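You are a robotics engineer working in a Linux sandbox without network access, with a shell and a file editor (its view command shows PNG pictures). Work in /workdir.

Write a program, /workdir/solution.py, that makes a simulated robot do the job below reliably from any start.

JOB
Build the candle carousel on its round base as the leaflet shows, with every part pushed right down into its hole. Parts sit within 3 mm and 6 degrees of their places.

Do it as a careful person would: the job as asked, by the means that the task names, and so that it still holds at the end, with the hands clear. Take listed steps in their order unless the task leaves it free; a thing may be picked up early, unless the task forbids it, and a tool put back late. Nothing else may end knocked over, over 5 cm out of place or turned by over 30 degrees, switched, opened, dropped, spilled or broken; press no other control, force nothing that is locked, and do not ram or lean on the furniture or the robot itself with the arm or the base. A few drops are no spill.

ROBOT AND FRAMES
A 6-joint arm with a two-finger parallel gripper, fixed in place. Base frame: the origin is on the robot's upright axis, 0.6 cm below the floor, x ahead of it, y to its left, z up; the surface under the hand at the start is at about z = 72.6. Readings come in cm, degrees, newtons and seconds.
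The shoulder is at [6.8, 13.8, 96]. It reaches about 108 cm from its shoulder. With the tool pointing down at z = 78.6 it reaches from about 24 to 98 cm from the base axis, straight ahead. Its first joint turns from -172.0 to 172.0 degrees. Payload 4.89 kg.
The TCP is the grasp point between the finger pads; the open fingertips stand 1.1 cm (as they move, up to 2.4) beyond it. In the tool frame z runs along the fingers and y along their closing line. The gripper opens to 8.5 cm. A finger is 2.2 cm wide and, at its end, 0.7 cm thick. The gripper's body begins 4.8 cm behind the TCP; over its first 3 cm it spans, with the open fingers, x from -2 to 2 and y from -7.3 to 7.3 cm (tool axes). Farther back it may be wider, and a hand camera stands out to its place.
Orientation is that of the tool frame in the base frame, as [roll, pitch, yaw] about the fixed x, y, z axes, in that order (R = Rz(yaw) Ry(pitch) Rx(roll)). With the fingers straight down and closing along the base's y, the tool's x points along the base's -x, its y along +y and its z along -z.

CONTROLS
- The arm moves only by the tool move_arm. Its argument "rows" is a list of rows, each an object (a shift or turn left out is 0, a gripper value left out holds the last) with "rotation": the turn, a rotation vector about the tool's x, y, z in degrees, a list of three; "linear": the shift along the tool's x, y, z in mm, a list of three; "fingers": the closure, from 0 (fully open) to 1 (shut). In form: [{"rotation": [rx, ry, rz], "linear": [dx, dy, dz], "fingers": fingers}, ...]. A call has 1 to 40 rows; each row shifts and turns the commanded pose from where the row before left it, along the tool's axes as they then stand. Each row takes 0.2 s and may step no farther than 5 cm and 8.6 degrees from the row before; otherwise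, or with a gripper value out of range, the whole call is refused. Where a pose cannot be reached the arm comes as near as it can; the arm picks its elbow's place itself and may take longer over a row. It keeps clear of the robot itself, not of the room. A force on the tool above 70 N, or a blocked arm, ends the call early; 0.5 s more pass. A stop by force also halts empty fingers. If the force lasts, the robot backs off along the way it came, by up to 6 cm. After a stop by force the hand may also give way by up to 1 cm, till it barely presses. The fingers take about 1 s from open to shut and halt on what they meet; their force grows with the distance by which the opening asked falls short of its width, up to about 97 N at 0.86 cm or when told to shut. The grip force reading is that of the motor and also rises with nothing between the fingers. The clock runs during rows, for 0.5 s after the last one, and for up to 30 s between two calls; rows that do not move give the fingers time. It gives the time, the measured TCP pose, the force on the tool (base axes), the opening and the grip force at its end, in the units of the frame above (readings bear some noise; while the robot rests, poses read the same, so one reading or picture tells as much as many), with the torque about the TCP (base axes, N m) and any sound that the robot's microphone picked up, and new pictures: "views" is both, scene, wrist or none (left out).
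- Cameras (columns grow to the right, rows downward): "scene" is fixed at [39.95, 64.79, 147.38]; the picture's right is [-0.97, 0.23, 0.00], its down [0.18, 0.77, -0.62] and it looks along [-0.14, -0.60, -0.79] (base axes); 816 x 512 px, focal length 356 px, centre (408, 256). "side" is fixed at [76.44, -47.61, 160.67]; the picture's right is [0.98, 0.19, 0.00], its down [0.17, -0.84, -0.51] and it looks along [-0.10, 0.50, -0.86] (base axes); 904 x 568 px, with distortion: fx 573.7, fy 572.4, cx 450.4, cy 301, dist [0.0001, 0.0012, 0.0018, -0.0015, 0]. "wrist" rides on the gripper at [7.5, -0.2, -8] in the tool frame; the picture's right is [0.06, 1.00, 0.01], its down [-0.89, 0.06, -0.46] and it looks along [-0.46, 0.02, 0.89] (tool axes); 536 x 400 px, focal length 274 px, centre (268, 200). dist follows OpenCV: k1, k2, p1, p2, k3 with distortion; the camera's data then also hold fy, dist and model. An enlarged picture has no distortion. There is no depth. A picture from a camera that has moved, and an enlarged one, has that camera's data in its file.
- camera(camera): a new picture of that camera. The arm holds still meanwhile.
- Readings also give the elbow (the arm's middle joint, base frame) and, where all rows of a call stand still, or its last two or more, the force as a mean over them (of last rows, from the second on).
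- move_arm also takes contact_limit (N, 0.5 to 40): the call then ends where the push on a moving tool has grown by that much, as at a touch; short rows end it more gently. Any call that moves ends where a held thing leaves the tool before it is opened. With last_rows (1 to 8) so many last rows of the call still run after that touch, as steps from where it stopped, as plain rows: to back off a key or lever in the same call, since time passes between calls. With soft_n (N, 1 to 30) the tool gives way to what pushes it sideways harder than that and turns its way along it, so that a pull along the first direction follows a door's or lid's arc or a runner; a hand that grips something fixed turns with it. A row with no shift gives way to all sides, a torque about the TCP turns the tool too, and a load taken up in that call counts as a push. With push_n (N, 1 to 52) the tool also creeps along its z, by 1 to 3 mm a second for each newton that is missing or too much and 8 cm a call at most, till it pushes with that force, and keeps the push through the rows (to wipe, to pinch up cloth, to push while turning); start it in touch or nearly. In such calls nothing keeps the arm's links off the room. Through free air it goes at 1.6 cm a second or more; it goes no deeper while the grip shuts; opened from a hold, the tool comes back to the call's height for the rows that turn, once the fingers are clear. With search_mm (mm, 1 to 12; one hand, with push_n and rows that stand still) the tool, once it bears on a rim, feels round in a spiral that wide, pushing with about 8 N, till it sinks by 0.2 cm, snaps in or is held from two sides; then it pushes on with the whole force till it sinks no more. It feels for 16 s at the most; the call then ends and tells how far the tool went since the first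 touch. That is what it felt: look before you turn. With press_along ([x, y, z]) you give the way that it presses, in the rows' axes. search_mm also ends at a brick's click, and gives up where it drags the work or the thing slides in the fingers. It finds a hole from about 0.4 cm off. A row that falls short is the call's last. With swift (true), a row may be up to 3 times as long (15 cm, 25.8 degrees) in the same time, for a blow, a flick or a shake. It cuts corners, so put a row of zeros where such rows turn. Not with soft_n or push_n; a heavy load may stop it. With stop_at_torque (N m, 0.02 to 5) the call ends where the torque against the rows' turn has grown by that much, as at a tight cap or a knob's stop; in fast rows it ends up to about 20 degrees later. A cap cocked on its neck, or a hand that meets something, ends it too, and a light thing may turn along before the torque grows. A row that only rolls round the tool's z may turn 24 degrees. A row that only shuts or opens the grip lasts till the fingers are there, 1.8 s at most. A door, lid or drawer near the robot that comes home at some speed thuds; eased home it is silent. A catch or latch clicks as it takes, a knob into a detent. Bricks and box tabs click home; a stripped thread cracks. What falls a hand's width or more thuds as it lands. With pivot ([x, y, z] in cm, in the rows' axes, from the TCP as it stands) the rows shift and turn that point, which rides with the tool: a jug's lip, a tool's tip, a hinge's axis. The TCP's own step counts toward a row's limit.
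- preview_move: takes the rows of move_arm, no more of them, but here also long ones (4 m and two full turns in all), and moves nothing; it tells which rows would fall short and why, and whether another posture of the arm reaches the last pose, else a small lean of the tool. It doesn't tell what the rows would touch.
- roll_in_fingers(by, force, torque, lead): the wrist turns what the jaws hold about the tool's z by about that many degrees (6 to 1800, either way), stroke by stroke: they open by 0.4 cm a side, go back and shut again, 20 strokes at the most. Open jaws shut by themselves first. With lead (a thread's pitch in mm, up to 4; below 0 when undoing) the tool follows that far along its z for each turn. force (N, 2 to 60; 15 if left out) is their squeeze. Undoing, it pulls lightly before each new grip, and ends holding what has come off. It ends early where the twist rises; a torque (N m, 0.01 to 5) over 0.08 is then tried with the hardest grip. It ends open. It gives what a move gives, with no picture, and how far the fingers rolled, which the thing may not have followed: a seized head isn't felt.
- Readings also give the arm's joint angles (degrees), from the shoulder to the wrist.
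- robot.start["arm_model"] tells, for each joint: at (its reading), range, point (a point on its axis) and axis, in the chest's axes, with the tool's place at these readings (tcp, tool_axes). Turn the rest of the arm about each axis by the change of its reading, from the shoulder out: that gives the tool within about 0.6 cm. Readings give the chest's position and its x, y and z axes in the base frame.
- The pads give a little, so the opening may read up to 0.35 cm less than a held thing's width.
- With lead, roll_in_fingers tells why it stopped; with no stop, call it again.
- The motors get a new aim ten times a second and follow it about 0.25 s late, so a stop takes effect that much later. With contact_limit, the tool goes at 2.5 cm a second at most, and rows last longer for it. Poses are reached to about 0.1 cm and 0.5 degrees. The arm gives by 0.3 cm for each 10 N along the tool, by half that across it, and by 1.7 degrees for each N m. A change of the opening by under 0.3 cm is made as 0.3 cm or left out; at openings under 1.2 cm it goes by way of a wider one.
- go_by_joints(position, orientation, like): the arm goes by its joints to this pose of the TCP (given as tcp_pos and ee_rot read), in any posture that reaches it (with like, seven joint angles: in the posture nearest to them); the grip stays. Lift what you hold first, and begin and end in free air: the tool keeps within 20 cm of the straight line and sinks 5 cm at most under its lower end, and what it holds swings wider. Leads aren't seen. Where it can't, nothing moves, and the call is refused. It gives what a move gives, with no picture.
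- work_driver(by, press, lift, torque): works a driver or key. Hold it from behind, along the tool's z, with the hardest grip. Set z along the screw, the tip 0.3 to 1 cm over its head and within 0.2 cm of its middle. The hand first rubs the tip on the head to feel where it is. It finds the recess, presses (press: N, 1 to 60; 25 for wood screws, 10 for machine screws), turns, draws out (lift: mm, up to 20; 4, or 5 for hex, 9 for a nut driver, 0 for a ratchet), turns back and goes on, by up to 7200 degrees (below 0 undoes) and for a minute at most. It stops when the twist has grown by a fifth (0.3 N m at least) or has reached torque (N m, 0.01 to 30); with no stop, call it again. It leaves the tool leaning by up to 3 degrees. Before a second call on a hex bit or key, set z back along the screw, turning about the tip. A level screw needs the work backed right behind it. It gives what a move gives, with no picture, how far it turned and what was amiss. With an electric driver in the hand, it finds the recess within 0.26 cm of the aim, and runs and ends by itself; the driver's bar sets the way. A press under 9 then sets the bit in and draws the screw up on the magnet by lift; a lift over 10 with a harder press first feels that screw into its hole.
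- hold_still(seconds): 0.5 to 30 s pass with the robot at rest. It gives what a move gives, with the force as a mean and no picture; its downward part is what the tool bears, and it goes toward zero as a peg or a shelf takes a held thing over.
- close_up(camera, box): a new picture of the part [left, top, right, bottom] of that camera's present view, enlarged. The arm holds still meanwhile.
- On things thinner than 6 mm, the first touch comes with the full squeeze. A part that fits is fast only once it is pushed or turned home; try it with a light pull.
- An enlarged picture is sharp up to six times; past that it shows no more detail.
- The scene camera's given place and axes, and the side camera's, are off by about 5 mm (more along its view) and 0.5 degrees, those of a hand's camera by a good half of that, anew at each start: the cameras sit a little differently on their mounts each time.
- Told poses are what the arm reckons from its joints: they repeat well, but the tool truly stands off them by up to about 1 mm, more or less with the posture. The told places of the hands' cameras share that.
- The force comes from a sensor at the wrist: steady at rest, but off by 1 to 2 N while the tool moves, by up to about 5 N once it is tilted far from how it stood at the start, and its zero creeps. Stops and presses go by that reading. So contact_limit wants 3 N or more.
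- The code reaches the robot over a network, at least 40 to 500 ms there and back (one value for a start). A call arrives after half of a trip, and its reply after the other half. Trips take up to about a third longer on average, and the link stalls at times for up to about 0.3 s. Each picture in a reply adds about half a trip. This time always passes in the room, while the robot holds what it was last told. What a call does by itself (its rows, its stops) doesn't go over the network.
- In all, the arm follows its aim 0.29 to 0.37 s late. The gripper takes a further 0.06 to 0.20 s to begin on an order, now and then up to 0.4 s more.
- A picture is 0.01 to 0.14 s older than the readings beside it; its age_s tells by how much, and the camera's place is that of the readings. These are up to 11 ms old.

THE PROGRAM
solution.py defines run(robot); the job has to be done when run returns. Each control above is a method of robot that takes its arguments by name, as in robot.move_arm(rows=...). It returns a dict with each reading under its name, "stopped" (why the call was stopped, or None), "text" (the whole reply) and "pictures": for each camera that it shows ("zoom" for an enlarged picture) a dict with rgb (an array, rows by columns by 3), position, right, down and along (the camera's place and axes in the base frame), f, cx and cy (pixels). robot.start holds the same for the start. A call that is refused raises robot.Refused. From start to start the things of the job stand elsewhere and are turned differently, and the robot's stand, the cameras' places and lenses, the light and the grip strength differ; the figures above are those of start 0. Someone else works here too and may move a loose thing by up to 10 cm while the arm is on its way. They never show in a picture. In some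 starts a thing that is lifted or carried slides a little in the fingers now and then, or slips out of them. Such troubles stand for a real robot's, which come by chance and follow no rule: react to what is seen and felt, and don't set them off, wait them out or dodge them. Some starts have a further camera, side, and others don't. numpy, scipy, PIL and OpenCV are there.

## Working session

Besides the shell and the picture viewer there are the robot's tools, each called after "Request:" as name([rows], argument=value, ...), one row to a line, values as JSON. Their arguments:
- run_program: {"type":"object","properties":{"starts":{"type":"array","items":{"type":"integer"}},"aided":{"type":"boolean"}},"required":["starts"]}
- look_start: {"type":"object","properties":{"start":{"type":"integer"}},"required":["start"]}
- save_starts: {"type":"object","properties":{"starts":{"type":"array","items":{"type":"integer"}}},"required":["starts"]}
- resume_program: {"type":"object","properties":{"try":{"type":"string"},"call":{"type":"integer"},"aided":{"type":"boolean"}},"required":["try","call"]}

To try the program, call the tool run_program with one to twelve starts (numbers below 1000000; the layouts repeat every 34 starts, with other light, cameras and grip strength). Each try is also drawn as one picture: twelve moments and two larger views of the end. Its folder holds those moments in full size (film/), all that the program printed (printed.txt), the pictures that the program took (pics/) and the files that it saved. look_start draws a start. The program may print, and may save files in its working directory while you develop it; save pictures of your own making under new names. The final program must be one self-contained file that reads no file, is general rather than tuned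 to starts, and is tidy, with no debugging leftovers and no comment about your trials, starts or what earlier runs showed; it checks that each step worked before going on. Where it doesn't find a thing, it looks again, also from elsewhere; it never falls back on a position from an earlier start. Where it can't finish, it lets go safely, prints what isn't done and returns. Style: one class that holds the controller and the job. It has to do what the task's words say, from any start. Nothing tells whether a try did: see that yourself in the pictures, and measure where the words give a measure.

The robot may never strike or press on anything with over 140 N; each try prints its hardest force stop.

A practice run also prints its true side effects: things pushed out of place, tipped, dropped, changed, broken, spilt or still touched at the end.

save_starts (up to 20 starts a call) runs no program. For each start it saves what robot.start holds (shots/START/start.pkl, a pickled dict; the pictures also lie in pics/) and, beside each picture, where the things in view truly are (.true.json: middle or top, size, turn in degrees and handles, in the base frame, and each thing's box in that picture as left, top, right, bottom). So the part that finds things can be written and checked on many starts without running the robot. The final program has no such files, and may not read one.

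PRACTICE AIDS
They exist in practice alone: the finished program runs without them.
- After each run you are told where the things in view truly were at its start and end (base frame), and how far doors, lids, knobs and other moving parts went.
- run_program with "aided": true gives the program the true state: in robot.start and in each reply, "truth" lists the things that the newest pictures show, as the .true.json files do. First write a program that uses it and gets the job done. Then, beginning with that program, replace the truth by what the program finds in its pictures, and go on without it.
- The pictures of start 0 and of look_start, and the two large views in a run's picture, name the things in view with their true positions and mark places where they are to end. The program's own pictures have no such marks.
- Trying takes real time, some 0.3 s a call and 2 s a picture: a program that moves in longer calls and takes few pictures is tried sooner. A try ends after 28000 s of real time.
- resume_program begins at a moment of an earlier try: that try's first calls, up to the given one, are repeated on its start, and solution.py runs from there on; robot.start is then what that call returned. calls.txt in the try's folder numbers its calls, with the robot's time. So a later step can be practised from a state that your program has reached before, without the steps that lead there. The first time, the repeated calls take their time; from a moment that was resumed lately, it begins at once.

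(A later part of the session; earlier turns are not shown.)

```bash
cd /workdir && cat src/n_job.py | sed -n 1,420p
```

```text
    def missing(self, kind):
        return ORDER[kind] - sum(part.kind == kind for part in self.parts)

    def convincing(self, result):
        """Whether a fit to one picture shows that the thing is there. Less will do when it has been seen again and again."""
        return result.support > 0.33 - 0.04 * min(self.failures, 3)

    def search(self, views, centre=None):
        """Finds the parts that aren't accounted for, all over the table or near a place."""
        spots = np.mgrid[-27:32:0.6, -41:45:0.6, -0.6:24:0.6].reshape(3, -1).T
        spots = put(self.tray.pose, spots[(spots[:, 2] < 11) | (np.hypot(spots[:, 0], spots[:, 1]) < 11)])
        behind = put(inv(self.fixed[2].pose @ LEAFLET_LEAN), spots)
        spots = spots[(behind[:, 0] < 0) | (abs(behind[:, 1]) > 22)]
        if centre is not None:
            spots = spots[np.linalg.norm(spots - centre, axis=1) < 16]
        kinds, known = ("turntable", "candle", "cross", "tree", "hub", "vane"), len(self.parts)
        for upright, kind in [*product((True, False), kinds), (True, "pillar"), (False, "pillar")]:
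            self.parts += find_parts(kind, self.missing(kind), upright, views, self.others(), spots)
            if upright and self.missing(kind):
                self.search_holes(kind, views)
        for part in self.parts[known:]:
            match_holes(part, views, self.others(part))
            fit(part, showing(views, part), self.others(part), 0.3)

    def search_holes(self, kind, views):
        """Looks for parts by their edges alone, in the holes that take them, where their colour may not stand out."""
        holder = self.holder(kind)
        places = list(holder.pose @ seats_of(kind, self.scale)) if holder else []
        if kind == "pillar":
            places += list(self.tray.pose @ shift((RACK_HOLES - SEATS[kind].depth * Z) * self.scale))
        for part in (thing_at(kind, at, self.scale) for at in places):
            if (self.missing(kind) and fit(part, showing(views, part), self.others(), 0.7).support > 0.36
                    and not overlaps(part, self.others())):
                self.parts.append(part)

    def survey(self):
        views = self.calibrate(self.find_tray() + self.look_round())
        self.palette = palette_of(views, self.tray)
        for view in views:
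            view.colours = colours_in(view, self.palette)
        leaflet = find_leaflet(views, self.tray)
        self.fixed[2:] = [leaflet]
        self.search(views)

    def glance(self, *things, margin=1.0):
        """An enlarged picture of the things from where the hand stands."""
        points = np.vstack([put(thing.pose, thing.shape.skin) for thing in things])
        return self.picture((points[:, None] + ring(margin, 4)).reshape(-1, 3))

    def measure_grip(self, view):
        """Finds how the held part sits in the fingers, and tells how far it has slid.

        One picture tells little of the distance along the line of sight, so the part is taken to sit as before unless
        another pose fits clearly better.
        """
        part, closing = self.held, self.tool[:3, 1]
        pads = put(self.tool, (fingertip(self.gap) - 0.7) * Z)
        across, down = unit(np.cross(closing, pads - view.eye[:3, 3])), closing[2] * closing - Z
        axes = np.stack([across, closing, np.cross(across, closing)], 1)

        def tried(start, slack, doubt):
            trial = thing_at(part.kind, start, self.scale)
            trial.support = fit(trial, [view], self.others(), 0.4, slack, axes, centre=pads).support
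            trial.moved = apart(part.shape, trial.pose, part.pose)
            trial.merit = trial.support + 0.3 * in_colour(trial, view) - 0.03 * trial.moved - doubt
            return trial

        doubt = 0.08 if part.kind == "candle" else 0.01
        trials = [tried(part.pose, (0.03, 0.05, 0, 0.3, 0.3, 0.3), 0), tried(part.pose, (0.5, 0.1, 0, 2, 8, 2), doubt)]
        has_slid = abs((put(trials[1].pose @ inv(part.pose), pads) - pads) @ across) > 0.15
        trials += [tried(shift(sag * down) @ about(pads, turn(closing, tip)) @ part.pose, (0.5, 0.1, 0.3, 2, 8, 2),
                         1.3 * doubt if has_slid else 0.11)
                   for sag, tip in product((0, 0.6, 1.2, 1.8, -0.6), (0, -12, 12, -28, 28))]
        best = max(trials, key=lambda trial: trial.merit)
        LOG("grip", view, [best], slid=best is not trials[0] and best is not trials[1], support=np.array([trials[0].support, best.support]), move=axes.T @ (put(best.pose @ inv(part.pose), pads) - pads), turn=np.degrees(axes.T @ rotvec(best.pose @ inv(part.pose))))
        if best.support < 0.25:
            raise RuntimeError(f"the {part.kind} isn't seen in the fingers")
        part.pose, part.grip = best.pose, inv(self.tool) @ best.pose
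        return best.moved

    # ------------------------------------------------------------ handling parts

    def holder(self, kind):
        """The thing that takes parts of that kind, if it is in its place."""
        return next((thing for thing in [self.tray] + self.seated() if thing.kind == SEATS[kind].holder), None)

    def seated(self, kind=None):
        return [part for part in self.parts if part.seat is not None and kind in (None, part.kind)]

    def free_seats(self, kind):
        """Every pose that a further part of that kind may take. The cramped seats by the leaflet come first."""
        seats = seats_of(kind, self.scale)
        for part in self.seated(kind):
            seats = seats[np.linalg.norm(seats[:, :3, 3] - part.seat[:3, 3], axis=1) > 0.5]
        seats = (seats[:, None] @ symmetries(kind)).reshape(-1, 4, 4)
        poses = self.holder(kind).pose @ seats
        toward = (inv(self.tray.pose) @ poses)[:, 0, 3]
        return Record(poses=poses, seats=seats, costs=0.3 * (toward.max() - toward), rise=SEATS[kind].depth + 2)

    def free_places(self, part):
        """Where a part may be laid down, with the cost of taking it from there to its seat."""
        places, onward = resting_places(part.kind, self.others(part), self.tray), 3.0
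        if part.kind != "vane":
            onward = [way.cost for way in handlings(part.kind, self.scale, self.others(part), places.poses,
                                                    self.free_seats(part.kind), np.zeros, 20.0)]
        places.costs = places.costs + onward + 1
        return places

    def choose(self, parts, goals, bound=np.inf):
        """The best way to take one of the parts to one of the goals, if there is any that costs under the bound."""
        best = None
        for part in sorted(parts, key=lambda part: -part.pose[2, 2]):
            way, = handlings(part.kind, self.scale, self.others(part), part.pose[None], goals, self.whims, bound)
            if way.grip:
                best, bound = Record(**vars(way), part=part, goals=goals), way.cost
        return best

    def whims(self, count):
        """Random costs that grow with the failures in a row, so that a choice that failed isn't repeated."""
        return self.chance.random(count) * min(self.failures, 4)

    def settle(self, tool, within):
        """Brings the tool gently to a pose close by."""
        for _ in range(3):
            if np.linalg.norm((self.tool[:3, 3] - tool[:3, 3]) * [1, 1, 0.3]) < within:
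                break
            if self.slide(tool, 0.5, contact_limit=6):
                raise RuntimeError("the hand met something")

    def grasp(self, plan):
        """Goes to a part, looks at it once more and closes the fingers on it."""
        part, grip, width = plan.part, inv(plan.tool) @ plan.part.pose, plan.grip.width
        self.fingers(width + PLAY)
        if not self.travel(plan.tool @ shift(-BACK_OFF * Z)):
            raise RuntimeError(f"there is no clear way to the {part.kind}")
        seen, view = thing_at(part.kind, part.pose, self.scale), self.glance(part, margin=1.5)
        result = fit(seen, [view], self.others(part), 0.4, (0.3, 0.3, 0, 0, 0, 2))
        LOG("before", view, [seen], support=result.support, move=seen.pose[:3, 3] - part.pose[:3, 3], tilt=angle(plan.tool[:3, 2], -Z), cost=plan.cost, skew=plan.grip.skew, grip=grip[:3, 3], axis=grip[:3, 2])
        if not self.convincing(result) or apart(part.shape, part.pose, seen.pose) > 0.5:
            raise RuntimeError(f"the {part.kind} isn't where it was")
        part.pose, tool = seen.pose, seen.pose @ inv(grip)
        met = self.slide(tool @ shift(-1.5 * Z), 0.5, contact_limit=5) or self.slide(tool, 0.3, contact_limit=5)
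        if not met or np.linalg.norm(self.tool[:3, 3] - tool[:3, 3]) < 0.25:
            gently = [{**STILL, "fingers": closure(width + share * PLAY)} for share in (0.6, 0.2, -0.25)]
            # The cross is held in its inner corners by the edges of the pads, where a hard squeeze would force it out.
            firmly = [STILL if part.kind == "cross" and not plan.grip.skew else {"fingers": 1.0}]
            self.send(gently + firmly + [STILL] * 3)
            LOG("shut", error=(inv(tool) @ self.tool)[:3, 3], gap=self.gap - width, force=self.force, squeeze=_S.last["grip_force"])
            if (0.12 if part.kind == "vane" else width - 0.35) < self.gap < width + 0.3:
                self.held, self.weight = part, self.force
                part.grip, part.width, part.pinch = inv(self.tool) @ part.pose, self.gap, self.gap
                return
            self.fingers(max(self.gap, width) + PLAY)
        self.slide(tool @ shift(-BACK_OFF * Z), 0.6)
        raise RuntimeError(f"the fingers didn't get the {part.kind}")

    def release(self, part):
        self.held = None
        self.fingers(part.width + PLAY)
        self.slide(self.tool @ shift(-BACK_OFF * Z), 0.6)

    def take(self, plan):
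        """Picks a part up, and tells whether it sits squarely in the fingers."""
        part = plan.part
        part.pose = plan.tool @ shift(-plan.aside * Y) @ inv(plan.grip.tool)
        self.grasp(plan)
        squared = 0 < plan.grip.skew < 50 and abs(self.gap - 0.79 * self.scale) < 0.12
        part.grip = inv(plan.grip.square) if squared else shift(plan.aside * Y) @ part.grip
        ways = np.vstack([Z, ring(0.5, 8, 0, 1), ring(1, 8, 0, 1)])
        room = [clearance(self.others(self.tray), shift(np.outer([1, 2, 3], way)) @ self.tool, self.gap, self.load(), 0.1)
                for way in ways]
        if self.slide(shift(3 * ways[np.round(np.sum(room, 1), 1).argmax()]) @ self.tool, 0.4):
            raise RuntimeError(f"the {part.kind} didn't come up")
        self.measure_grip(self.glance(part))
        return squared or not plan.grip.skew

    def carry(self, goals):
        """Brings the held part over the best of the goals, and tells which that is, if it gets to any."""
        part = self.held
        tools, loose = goals.poses @ inv(part.grip), [other for other in self.others(*self.fixed) if other.seat is None]
        costs = (goals.costs + access(self.others(), shift(0.15 * Z) @ tools, part.width, goals.rise)
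                 + 20 * (distance_to(loose, put(goals.poses, part.shape.skin), 1.0).min(1) < 0.1)
                 + np.abs(joints_for(tools) - joints_for(self.tool)).max(1) / 300 + self.whims(len(tools)))
        for index in np.argsort(costs)[:6]:
            if np.isfinite(costs[index]) and self.travel(shift(goals.rise * Z) @ tools[index]):
                return index
        return None

    def sight(self, part, holder):
        """A picture of a part at or over its seat, and what takes the part as that picture shows it."""
        near = put(holder.pose, holder.shape.points)
        near = near[(np.linalg.norm((near - part.pose[:3, 3])[:, :2], axis=1) < 8) & (near[:, 2] < part.pose[2, 3] + 3)]
        view = self.picture(np.vstack([near, put(part.pose, part.shape.skin)]))
        seen = thing_at(holder.kind, holder.pose, self.scale)
        others = self.others(holder, part) + [part]
        twist = 10 * (part.kind in ("tree", "vane"))
        slack = (0.2, 0.2, 0.1, 0, 0, 0.3) if holder is self.tray else (0.2, 0.2, 0.05, 0.5, 0.5, twist)
        result = fit(seen, [view], others, 0.4, slack)
        LOG("holder", view, [seen, part], support=result.support, samples=result.samples, move=seen.pose[:3, 3] - holder.pose[:3, 3], turn=np.degrees(rotvec(seen.pose @ inv(holder.pose))))
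        if not self.convincing(result):
            if result.samples > 120:
                raise RuntimeError(f"the {holder.kind} isn't where it was")
            seen.pose = holder.pose
        if holder is not self.tray:
            self.move_with(holder, seen.pose @ inv(holder.pose))
        return view, seen

    def move_with(self, holder, motion):
        """Notes that a part has moved, and with it all that it carries."""
        holder.pose = motion @ holder.pose
        for part in self.seated():
            if SEATS[part.kind].holder == holder.kind:
                self.move_with(part, motion)

    def aim(self, seat):
        """From pictures taken just over the seat, the tool poses at which the held part enters and is home."""
        part, holder, depth = self.held, self.holder(self.held.kind), SEATS[self.held.kind].depth * self.scale
        aside = {"cross": -3.0 * X, "hub": 3.5 * Y}.get(part.kind, 0 * Y)
        self.settle(shift((depth + 0.8) * Z) @ holder.pose @ seat @ inv(part.grip) @ shift(aside), 0.3)
        view, seen = self.sight(part, holder)
        self.measure_grip(view)
        home = seen.pose @ seat
        entry = shift(depth * Z) @ home
        if part.kind == "cross":
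            entry[:2, 3] = put(self.sight(part, self.holder("hub"))[1].pose, SHAFT_TOP * self.scale * Z)[:2]
        tools = np.stack([entry, home]) @ inv(part.grip)
        if clearance(self.others(), tools, self.gap).min() < -0.2:
            raise RuntimeError(f"the hand has no room as the {part.kind} now sits in it")
        self.settle(shift(0.6 * Z) @ tools[0], 1.0)
        return tools

    def enter(self, seat):
        """Lowers the held part gently till it is in its hole, and gives the tool pose at which it will be home."""
        kind, fitting = self.held.kind, SEATS[self.held.kind]
        for spread in (0.12, 0.24):
            entry, home = self.aim(seat)
            ray = self.held.pose[:3, 3] - (self.tool @ self.lens)[:3, 3]
            nudges = [0 * Z, *ring(spread, 6, np.degrees(np.arctan2(ray[1], ray[0])))[[3, 0, 2, 5, 4, 1]]]
            for count, nudge in enumerate(nudges):
                self.settle(shift(nudge + 0.3 * Z) @ entry, 0.06)
                self.send([STILL] * 2)
                self.weight, inside = self.force, shift(nudge - (min(fitting.depth, 1.7) + 0.1) * Z) @ entry
                self.slide(inside, 0.2, contact_limit=4)
                LOG("down", nudge=nudge, off=self.tool[:3, 3] - entry[:3, 3], force=self.force - self.weight)
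                if kind not in ("cross", "vane") and 0.08 < entry[2, 3] - self.tool[2, 3] < fitting.entered:
                    self.slide(inside, 0.1, contact_limit=fitting.push)
                    LOG("down", nudge=nudge, off=self.tool[:3, 3] - entry[:3, 3], force=self.force - self.weight, firm=True)
                sunk = entry[2, 3] - self.tool[2, 3]
                if sunk > fitting.entered:
                    return home
                if count == 0:
                    nudges.insert(1, np.clip(sunk * ray / ray[2], -0.4, 0.4) * [1, 1, 0])
                self.slide(shift((max(sunk, 0) + 0.5) * Z) @ self.tool, 0.3)
        raise RuntimeError(f"the {kind} doesn't find its hole")

    def thread(self, cross, home):
        """Runs the held cross down the shaft, sets the fingertips on top of it, and gives their pose when it is home."""
        self.held = None
        self.fingers(cross.width - 0.65)
        for rise in (2, 0):
            if self.tool[2, 3] > home[2, 3] + rise - 0.8:
                self.slide(shift(rise * Z) @ home, 0.4, contact_limit=32)
        LOG("push", off=self.tool[:3, 3] - home[:3, 3], force=self.force - self.weight, gap=self.gap, squeeze=_S.last["grip_force"])
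        self.ease(cross)
        self.release(cross)
        self.fingers(1.4)
        home = pose(home[:3, :3], put(home @ cross.grip, (0.97 * self.scale + fingertip(1.4)) * Z))
        self.slide(home, 0.4, contact_limit=20)
        return home

    def press(self, part, home, shares):
        """Pushes the held part home, with growing shares of its usual push, and lets go of it."""
        if part.kind == "cross":
            home = self.thread(part, home)
        for share in shares:
            for _ in range(6):
                height, push = self.tool[2, 3], min(SEATS[part.kind].push * share, 52)
                self.send([STILL] * 5, push_n=push, press_along=(-self.tool[2, :3]).tolist())
                LOG("push", off=self.tool[:3, 3] - home[:3, 3], force=self.force - self.weight)
                if self.tool[2, 3] > height - 0.05 or self.tool[2, 3] < home[2, 3] - 0.2:
                    break
            if self.tool[2, 3] < home[2, 3] + 0.12:
                break
        self.ease(part)
        self.release(part)

    def ease(self, part):
        """Takes the push off a part. The turntable tips when a tree is pushed, and is let come level again."""
        level = self.tool[2, 3] + 0.22 * (part.kind == "tree")
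        for _ in range(3):
            give = np.clip((self.force - self.weight) * [0.015, 0.015, 0.04], -0.3, 2)
            self.slide(shift(give + (level - self.tool[2, 3]) * Z) @ self.tool, 0.2)
            LOG("ease", off=self.tool[2, 3] - level, force=self.force - self.weight)
            if self.tool[2, 3] > level - 0.06:
                break

    def check_seat(self, part, seat):
        """Makes sure that a part that has just been let go stays in its hole."""
        part.pose = self.holder(part.kind).pose @ seat @ turn(Y, DROOP * (part.kind == "vane"))
        view, holder = self.sight(part, self.holder(part.kind))
        result = fit(part, [view], self.others(part), 0.4, (0.03, 0.03, 0.1, 2, 2, 2), centre=part.pose[:3, 3])
        off = inv(holder.pose @ seat) @ part.pose
        LOG("seated", view, [part], support=np.array([result.support]), off=off[:3, 3], turn=np.degrees(rotvec(off)))
        if not self.convincing(result) or angle(off[:3, 2], Z) > 12:
            raise RuntimeError(f"the {part.kind} isn't seen in its hole")
        part.seat, part.proud = seat, 0.0

    def insert(self):
        """Puts the held part in, and tells whether it could be done as the part is held."""
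        part, goals = self.held, self.free_seats(self.held.kind)
        for _ in range(3):
            index = self.carry(goals)
            if index is None:
                return False
            if self.measure_grip(self.glance(part)) < 0.5:
                break
        self.press(part, self.enter(goals.seats[index]), (1, 1.6, 2.4))
        self.check_seat(part, goals.seats[index])
        if len(self.seated(part.kind)) == ORDER[part.kind]:
            self.review(self.look_at_carousel(), self.seated())
        return True

    def push_again(self, part):
        """Takes hold of a part that stands proud, and pushes it harder."""
        part.pushes += 1
        plan = self.choose([part], Record(poses=part.pose @ symmetries(part.kind), costs=np.zeros(1), rise=0, seats=()))
        if plan:
            self.grasp(plan)
            home = self.holder(part.kind).pose @ part.seat if part.kind == "cross" else shift(-part.proud * Z) @ part.pose
            self.press(part, home @ inv(part.grip), (1.6, 2.4, 3.2))
            part.pose = home
            self.review(self.look_at_carousel(), self.seated())

    def lay_down(self, places):
        """Lays the held part on one of the places, and finds it there again."""
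        part, index = self.held, self.carry(places)
        if index is None:
            raise RuntimeError(f"there is no way to lay the {part.kind} down")
        self.slide(shift(-0.15 * Z) @ places.poses[index] @ inv(part.grip), 0.25, contact_limit=3)
        self.release(part)
        spot = np.r_[put(part.pose, part.shape.middle)[:2], self.tray.pose[2, 3]]
        views = [self.look(spot, 13, self.side(azimuth, 28), 30) for azimuth in (90, 180, 270, 0)]
        self.forget(part)
        self.search(views, spot)
        LOG("laid", views[-1], self.parts[-1:], cost=places.costs[index], parts=len(self.parts), moved=apart(part.shape, part.pose, self.parts[-1].pose))

    def add(self, kind):
        """Puts one more part of the kind in, or else lays one where it is easier to take."""
        loose = [part for part in self.parts if part.kind == kind and part.seat is None]
        if not loose:
            raise RuntimeError(f"a {kind} is missing")
        in_the_way = [part for part in loose if np.linalg.norm(
            put(inv(self.tray.pose) @ part.pose, part.shape.skin)[:, :2], axis=1).min() < 10 * self.scale]
        plan = in_the_way and self.plan(in_the_way) or self.plan(loose)
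        if not plan:
            raise RuntimeError(f"no {kind} can be taken")
        direct = plan.goals.seats is not None
        if not (self.take(plan) and (direct or plan.grip.skew) and self.insert()):
            self.lay_down(self.free_places(plan.part) if direct else plan.goals)

    def plan(self, parts):
        """The best way to take one of the parts to a seat, at once or by way of a free place."""
        best = self.choose(parts, self.free_seats(parts[0].kind))
        for part in parts:
            if not best or best.cost > 6:
                best = self.choose([part], self.free_places(part), best.cost if best else np.inf) or best
        return best

    # ------------------------------------------------------------ checking the work

    def look_at_carousel(self):
        height = max([put(part.pose, part.shape.skin)[:, 2].max() - self.tray.pose[2, 3] for part in self.seated()] + [4])
        return [self.look(self.on_tray(height / 2 * Z), 14, self.side(azimuth, 52), 36, subjects=self.seated())
                for azimuth in (95, 155, 205, 265)]

    def review(self, views, parts):
        """Checks the parts against the views, and searches for those that are no longer where they were."""
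        faint = []
        for part in sorted(parts, key=lambda part: list(ORDER).index(part.kind)):
            seen = thing_at(part.kind, part.pose, self.scale)
            result = fit(seen, showing(views, part), self.others(part), 0.5)
            LOG("review", kind=part.kind, support=result.support, samples=result.samples, moved=apart(part.shape, part.pose, seen.pose))
            if result.support > 0.33:
                part.pose = seen.pose
            elif result.samples > 60:
                self.forget(part)
                if result.support > 0.22:
                    faint.append(part)
        self.search(views)
        for part in faint:
            if self.missing(part.kind):
                self.parts.append(part)
        for kind in ORDER:
            self.sort_out(kind, views)
        LOG("sorted", views[-1], self.seated(), proud=" ".join("%s%.2f" % (p.kind[:2], p.proud) for p in self.seated()), parts=len(self.parts))

    def sort_out(self, kind, views):
        """Notes which parts of a kind are in their holes, and by how much they stand proud."""
        holder, fitting, inside = self.holder(kind), SEATS[kind], []
        place = seats_of(kind, self.scale)[0, :3, 3]
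        for part in (part for part in self.parts if part.kind == kind):
            part.seat = None
            if holder:
                own = inv(holder.pose) @ part.pose
                part.proud = own[2, 3] - place[2]
                if (abs(np.hypot(*own[:2, 3]) - np.hypot(*place[:2])) < 0.45 and angle(own[:3, 2], Z) < 13
                        and -0.5 < part.proud < fitting.depth * self.scale - 0.2):
                    inside.append(part)
        if holder and kind in ("tree", "vane"):
            if inside:
                x, y, _ = np.array([put(inv(holder.pose) @ part.pose, part.shape.middle) for part in inside]).T
                twist = np.angle(np.sum((x + 1j * y) ** ORDER[kind]), deg=True) / ORDER[kind]
                holder.pose = holder.pose @ turn(Z, twist)
            else:
                match_holes(holder, views, self.others(holder))
        for part in inside:
            free = self.free_seats(kind)
            nearest = apart(part.shape, free.poses, part.pose).argmin()
            if np.linalg.norm((free.poses[nearest] - part.pose)[:2, 3]) < 0.5:
```

```bash
cd /workdir && sed -n 420,480p src/n_job.py; cat dev_run.py
```

```text
            if np.linalg.norm((free.poses[nearest] - part.pose)[:2, 3]) < 0.5:
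                part.seat = free.seats[nearest]

    # ------------------------------------------------------------ the job

    def due(self):
        """The kinds of part that aren't all in, in the leaflet's order."""
        return [kind for kind, count in ORDER.items() if len(self.seated(kind)) < count]

    def step(self):
        """Does what is due next, and tells whether there was anything left to do."""
        proud = [part for part in self.seated() if part.proud > FLUSH and part.pushes < 2]
        if self.palette is None:
            self.survey()
            self.unsure = len(self.parts) < sum(ORDER.values())
        elif self.held:
            if self.failures % 2 == 0 or not self.insert():
                self.lay_down(self.free_places(self.held))
        elif self.unsure:
            self.review(self.look_round() + self.look_at_carousel(), self.parts)
            self.unsure = False
        elif proud:
            self.push_again(proud[0])
        elif self.due():
            self.add(self.due()[0])
        else:
            return False
        return True

    def build(self):
        most, idle = 0, 0
        while idle < PATIENCE:
            MARK(self, (self.due() + [None])[0])
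            try:
                if not self.step():
                    break
            except (RuntimeError, self.robot.Refused) as trouble:
                print(trouble)
                LOG("TROUBLE", what=str(trouble))
                self.failures, self.unsure = self.failures + 1, True
            idle += 1
            if len(self.seated()) > most:
                most, idle, self.failures = len(self.seated()), 0, 0
        self.finish()

    def finish(self):
        """Leaves the hand empty and clear, and tells what isn't done."""
        try:
            if self.held:
                self.carry(resting_places(self.held.kind, self.others(), self.tray))
                self.slide(shift(-20 * Z) @ self.tool, 0.4, contact_limit=4)
                self.release(self.held)
            if self.tray:
                self.look(self.on_tray(12 * Z), 16, self.side(180, 25), 48)
        except (RuntimeError, self.robot.Refused) as trouble:
            print(trouble)
        undone = [f"{ORDER[kind] - len(self.seated(kind))} x {kind} not put in" for kind in self.due()]
        undone += [f"a {part.kind} stands {10 * part.proud:.0f} mm proud" for part in self.seated() if part.proud > 0.3]
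        print("Not done: " + ", ".join(undone) if undone else "The carousel is built.")


# ---- development harness
import pickle, time, os, traceback
DBG = 0
RESUME = DROP = EXP = None
_S = Record(calls=0, n=0, truth=None, t0=time.time(), out=open('log.txt', 'w'), b=None, shots=[])
np.set_printoptions(suppress=True, linewidth=200, precision=2)
def _fmt(v):
    if isinstance(v, np.ndarray): return '[' + ' '.join('%.2f' % x for x in v.ravel()) + ']'
    return '%.2f' % v if isinstance(v, (float, np.floating)) else str(v)
def _th(t): return dict(kind=t.kind, pose=t.pose, scale=t.shape.scale, seat=t.seat)
def LOG(tag, view=None, things=(), **k):
    _S.n += 1
    print(f'{_S.n} c{_S.calls} {tag}', *[f'{a}={_fmt(v)}' for a, v in k.items()], file=_S.out, flush=True)
    if view is not None:
        pickle.dump(dict(tag=tag, shot=view.shot, things=[_th(t) for t in things], all=[_th(t) for t in _S.b.fixed + _S.b.parts], k=k), open(f'ev{_S.n}.pkl', 'wb'))
def SAY(b, tag, names=(), pts=None):
    if names: b.picture(pts)
    print(tag, f's{len(_S.shots)-1}', b.tool[:3, 3], 'F', b.force, 'gap', b.gap, *[f"{t['centre']} t{t['tilt']} {t['foot_top_z']}" for t in _S.last.get('truth') or [] if any(n in t['name'] for n in names) and np.linalg.norm(np.array(t['centre']) - b.tool[:3, 3]) < 12])
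def MARK(b, kind):
    print(f'== {kind} {len(b.seated(kind))} call {_S.calls} parts {len(b.parts)} real {time.time()-_S.t0:.0f} cpu {time.process_time():.0f}', file=_S.out, flush=True)
    pickle.dump(dict(fixed=[_th(t) for t in b.fixed], parts=[_th(t) for t in b.parts], mount=b.mount, scale=b.scale, palette=b.palette and vars(b.palette)), open(f'state{_S.calls}.pkl', 'wb'))
def run(robot):
    _S.rng, _S.dropped = np.random.default_rng(int(abs(np.sum(robot.start['tcp_pos'])) * 100) + int(sum(np.sum(p['rgb']) for p in robot.start['pictures'].values()))), []
    class R:
        def __getattr__(s, n):
            f = getattr(robot, n)
            if n in ('start', 'Refused'): return f
            def g(**k):
                _S.calls += 1
                b = _S.b
                if DROP and n == 'move_arm' and b.held and len(k) == 1 and len(k['rows']) > 14 and 'fingers' not in k['rows'][0] and _S.rng.random() < DROP.get(b.held.kind, 0) / (1 + 3 * _S.dropped.count(b.held.kind)):
                    cut = _S.rng.integers(2, len(k['rows'])); _S.dropped.append(b.held.kind)
                    r = _S.last = f(rows=k['rows'][:cut][:37] + [{'fingers': closure(b.gap + 1.0)}, STILL, {'fingers': 1.0}])
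                    r['stopped'] = 'the held thing left the tool'
                    LOG('NOTE', drop=b.held.kind, at=put(inv(b.tray.pose), np.array(r['tcp_pos'])))
                    return r
                r = f(**k); _S.last = r
                if n == 'preview_move':
                    if 'every row' not in r['text']: LOG('PREVIEW', text=r['text'][:200])
                else:
                    extra = {a: v for a, v in r.items() if 'sound' in a or 'hear' in a}
                    if r.get('stopped') and 'contact_limit' not in k or extra: LOG('NOTE', stopped=r.get('stopped'), **extra)
                return r
            return g
    class B(CarouselBuilder):
        def picture(s, points=None):
            v = super().picture(points); p = dict(list(_S.last['pictures'].values())[0]); v.shot = len(_S.shots); _S.shots.append(0)
            p['rgb'] = cv2.imencode('.png', np.asarray(p['rgb'], np.uint8))[1]
            pickle.dump(dict(pic=p, tool=s.tool, gap=s.gap, mount=s.mount, truth=_S.last.get('truth'), call=_S.calls), open(f'shot{v.shot}.pkl', 'wb'))
            return v
    b = _S.b = B(R())
    if RESUME:
        D = pickle.loads(RESUME)
        def mk(d):
            t = thing_at(d['kind'], d['pose'], d['scale']); t.seat = d['seat']; return t
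        b.fixed, b.parts = [mk(d) for d in D['fixed']], [mk(d) for d in D['parts']]
        b.tray, b.mount, b.scale, b.palette = b.fixed[0], D['mount'], D['scale'], Record(**D['palette'])
    try:
        EXP(b) if EXP else b.build()
    except Exception:
        print(traceback.format_exc()[-600:]); print(traceback.format_exc(), file=_S.out, flush=True)
    MARK(b, None)
    if _S.last.get('truth'): print('TRUTH', ' '.join(f"{t['name'].split()[-1][:2]}{t['tilt']}" for t in _S.last['truth']), file=_S.out, flush=True)
```

Request:
run_program(starts=[24,140,137,146,51,63,65,37], aided=true)

```text
start 24: the simulator could not run this start; take another

start 140: the simulator could not run this start; take another

start 137: the simulator could not run this start; take another

start 146: the simulator could not run this start; take another

start 51: the simulator could not run this start; take another

start 63: the simulator could not run this start; take another

start 65: the simulator could not run this start; take another

start 37: the simulator could not run this start; take another
```

```bash
cd /workdir; ls runs | tail -5; df -h /workdir /tmp | cat; du -sh runs; free -m
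```

```text
027_start24
027_start37
027_start51
027_start63
027_start65
Filesystem      Size  Used Avail Use% Mounted on
/dev/vda        252G  5.1G   77G   7% /
/dev/vda        252G  5.1G   77G   7% /
3.4G	runs
               total        used        free      shared  buff/cache   available
Mem:            3984         365        3411          13         455        3619
Swap:              0           0           0
```

Request:
look_start(start=24)

```text
clock: 0.0
tcp_pos: [55.09, 20.27, 105.79]
ee_rot: [-180.0, 0.0, -180.0]
ft_force: [0.0, 0.0, 0.0]
moment: [0.0, 0.0, 0.0]
finger_gap: 8.52
grip_force: 0.1
joint angles: [7.8, 4.2, 0.0, 98.2, 102.4, 90.0, 7.8]
elbow: [8.99, 1.11, 138.41]
chest position: [0.0, 0.0, 96.0]
chest axes: [[1.0, 0.0, 0.0], [0.0, 1.0, 0.0], [0.0, 0.0, 1.0]]
pictures: runs/028_start24/pics/000_scene.png, runs/028_start24/pics/000_wrist.png, runs/028_start24/pics/000_side.png
```

```bash
cd /workdir && ls -la runs/027_start24 runs/027_start37 | head -40; cat runs/027_start24/printed.txt 2>/dev/null | head
```

```text
runs/027_start24:
total 17036
drwxr-xr-x  4 agent agent   4096 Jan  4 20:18 .
drwxr-xr-x 70 agent agent   4096 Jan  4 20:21 ..
drwxr-xr-x  2 agent agent  20480 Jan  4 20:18 .link
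-rw-r--r--  1 agent agent   5048 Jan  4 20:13 ev1.pkl
-rw-r--r--  1 agent agent   4941 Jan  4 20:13 ev10.pkl
-rw-r--r--  1 agent agent   4752 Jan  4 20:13 ev11.pkl
-rw-r--r--  1 agent agent   4771 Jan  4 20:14 ev13.pkl
-rw-r--r--  1 agent agent   5207 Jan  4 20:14 ev14.pkl
-rw-r--r--  1 agent agent   5101 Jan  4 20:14 ev16.pkl
-rw-r--r--  1 agent agent   5101 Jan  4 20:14 ev17.pkl
-rw-r--r--  1 agent agent   5100 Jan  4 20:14 ev18.pkl
-rw-r--r--  1 agent agent   5101 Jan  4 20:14 ev19.pkl
-rw-r--r--  1 agent agent   5100 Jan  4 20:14 ev24.pkl
-rw-r--r--  1 agent agent   4911 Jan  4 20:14 ev25.pkl
-rw-r--r--  1 agent agent   5366 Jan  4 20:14 ev26.pkl
-rw-r--r--  1 agent agent   5260 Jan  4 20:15 ev28.pkl
-rw-r--r--  1 agent agent   5260 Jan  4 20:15 ev29.pkl
-rw-r--r--  1 agent agent   4942 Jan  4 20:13 ev3.pkl
-rw-r--r--  1 agent agent   5259 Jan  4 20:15 ev30.pkl
-rw-r--r--  1 agent agent   5260 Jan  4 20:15 ev31.pkl
-rw-r--r--  1 agent agent   5259 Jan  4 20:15 ev37.pkl
-rw-r--r--  1 agent agent   5070 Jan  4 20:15 ev38.pkl
-rw-r--r--  1 agent agent   5525 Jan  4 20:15 ev39.pkl
-rw-r--r--  1 agent agent   4942 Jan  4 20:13 ev4.pkl
-rw-r--r--  1 agent agent   5419 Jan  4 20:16 ev41.pkl
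-rw-r--r--  1 agent agent   5419 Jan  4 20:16 ev42.pkl
-rw-r--r--  1 agent agent   5418 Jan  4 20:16 ev43.pkl
-rw-r--r--  1 agent agent   5419 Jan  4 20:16 ev44.pkl
-rw-r--r--  1 agent agent   5418 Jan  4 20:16 ev49.pkl
-rw-r--r--  1 agent agent   4941 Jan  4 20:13 ev5.pkl
-rw-r--r--  1 agent agent   5229 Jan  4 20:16 ev50.pkl
-rw-r--r--  1 agent agent   5333 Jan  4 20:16 ev55.pkl
-rw-r--r--  1 agent agent   5684 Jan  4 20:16 ev56.pkl
-rw-r--r--  1 agent agent   5578 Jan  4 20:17 ev58.pkl
-rw-r--r--  1 agent agent   5578 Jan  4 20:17 ev59.pkl
-rw-r--r--  1 agent agent   4942 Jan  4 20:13 ev6.pkl
-rw-r--r--  1 agent agent   5577 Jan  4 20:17 ev60.pkl
-rw-r--r--  1 agent agent   5578 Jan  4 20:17 ev61.pkl
```

```bash
cd /workdir && for s in 24 140 137 146 51 63 65 37; do echo "--- $s"; grep '==' runs/027_start$s/log.txt | tail -1; tail -1 runs/027_start$s/log.txt | cut -c1-150; grep -c TROUBLE runs/027_start$s/log.txt; done; ls runs/027_start24 | grep -v pkl
```

```text
--- 24
== pillar 2 call 248 parts 20 real 557 cpu 68
== pillar 2 call 248 parts 20 real 557 cpu 68
0
--- 140
== pillar 2 call 241 parts 20 real 595 cpu 99
== pillar 2 call 241 parts 20 real 595 cpu 99
0
--- 137
== pillar 1 call 216 parts 20 real 525 cpu 73
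71 c233 down nudge=[0.00 0.00 0.00] off=[-0.00 0.00 -1.28] force=[-0.53 -0.03 2.80]
0
--- 146
== pillar 1 call 219 parts 20 real 562 cpu 71
72 c233 grip slid=False support=[0.61 0.61] move=[-0.02 0.02 0.00] turn=[0.05 -0.02 -0.02]
0
--- 51
== tree 1 call 161 parts 20 real 561 cpu 124
35 c176 grip slid=False support=[0.53 0.53] move=[-0.04 -0.00 -0.00] turn=[0.01 -0.01 -0.03]
0
--- 63
== tree 2 call 188 parts 20 real 506 cpu 90
48 c202 grip slid=False support=[0.44 0.46] move=[0.02 0.01 0.00] turn=[0.16 0.85 0.20]
0
--- 65
== tree 2 call 186 parts 20 real 519 cpu 90
46 c195 grip slid=False support=[0.68 0.69] move=[-0.06 0.05 0.00] turn=[-0.27 -0.40 0.98]
0
--- 37
== pillar 2 call 249 parts 20 real 554 cpu 68
91 c267 down nudge=[0.00 0.00 0.00] off=[0.13 0.03 -0.83] force=[-2.58 -1.52 10.57] firm=True
0
log.txt
pics
printed.txt
solution.py
```

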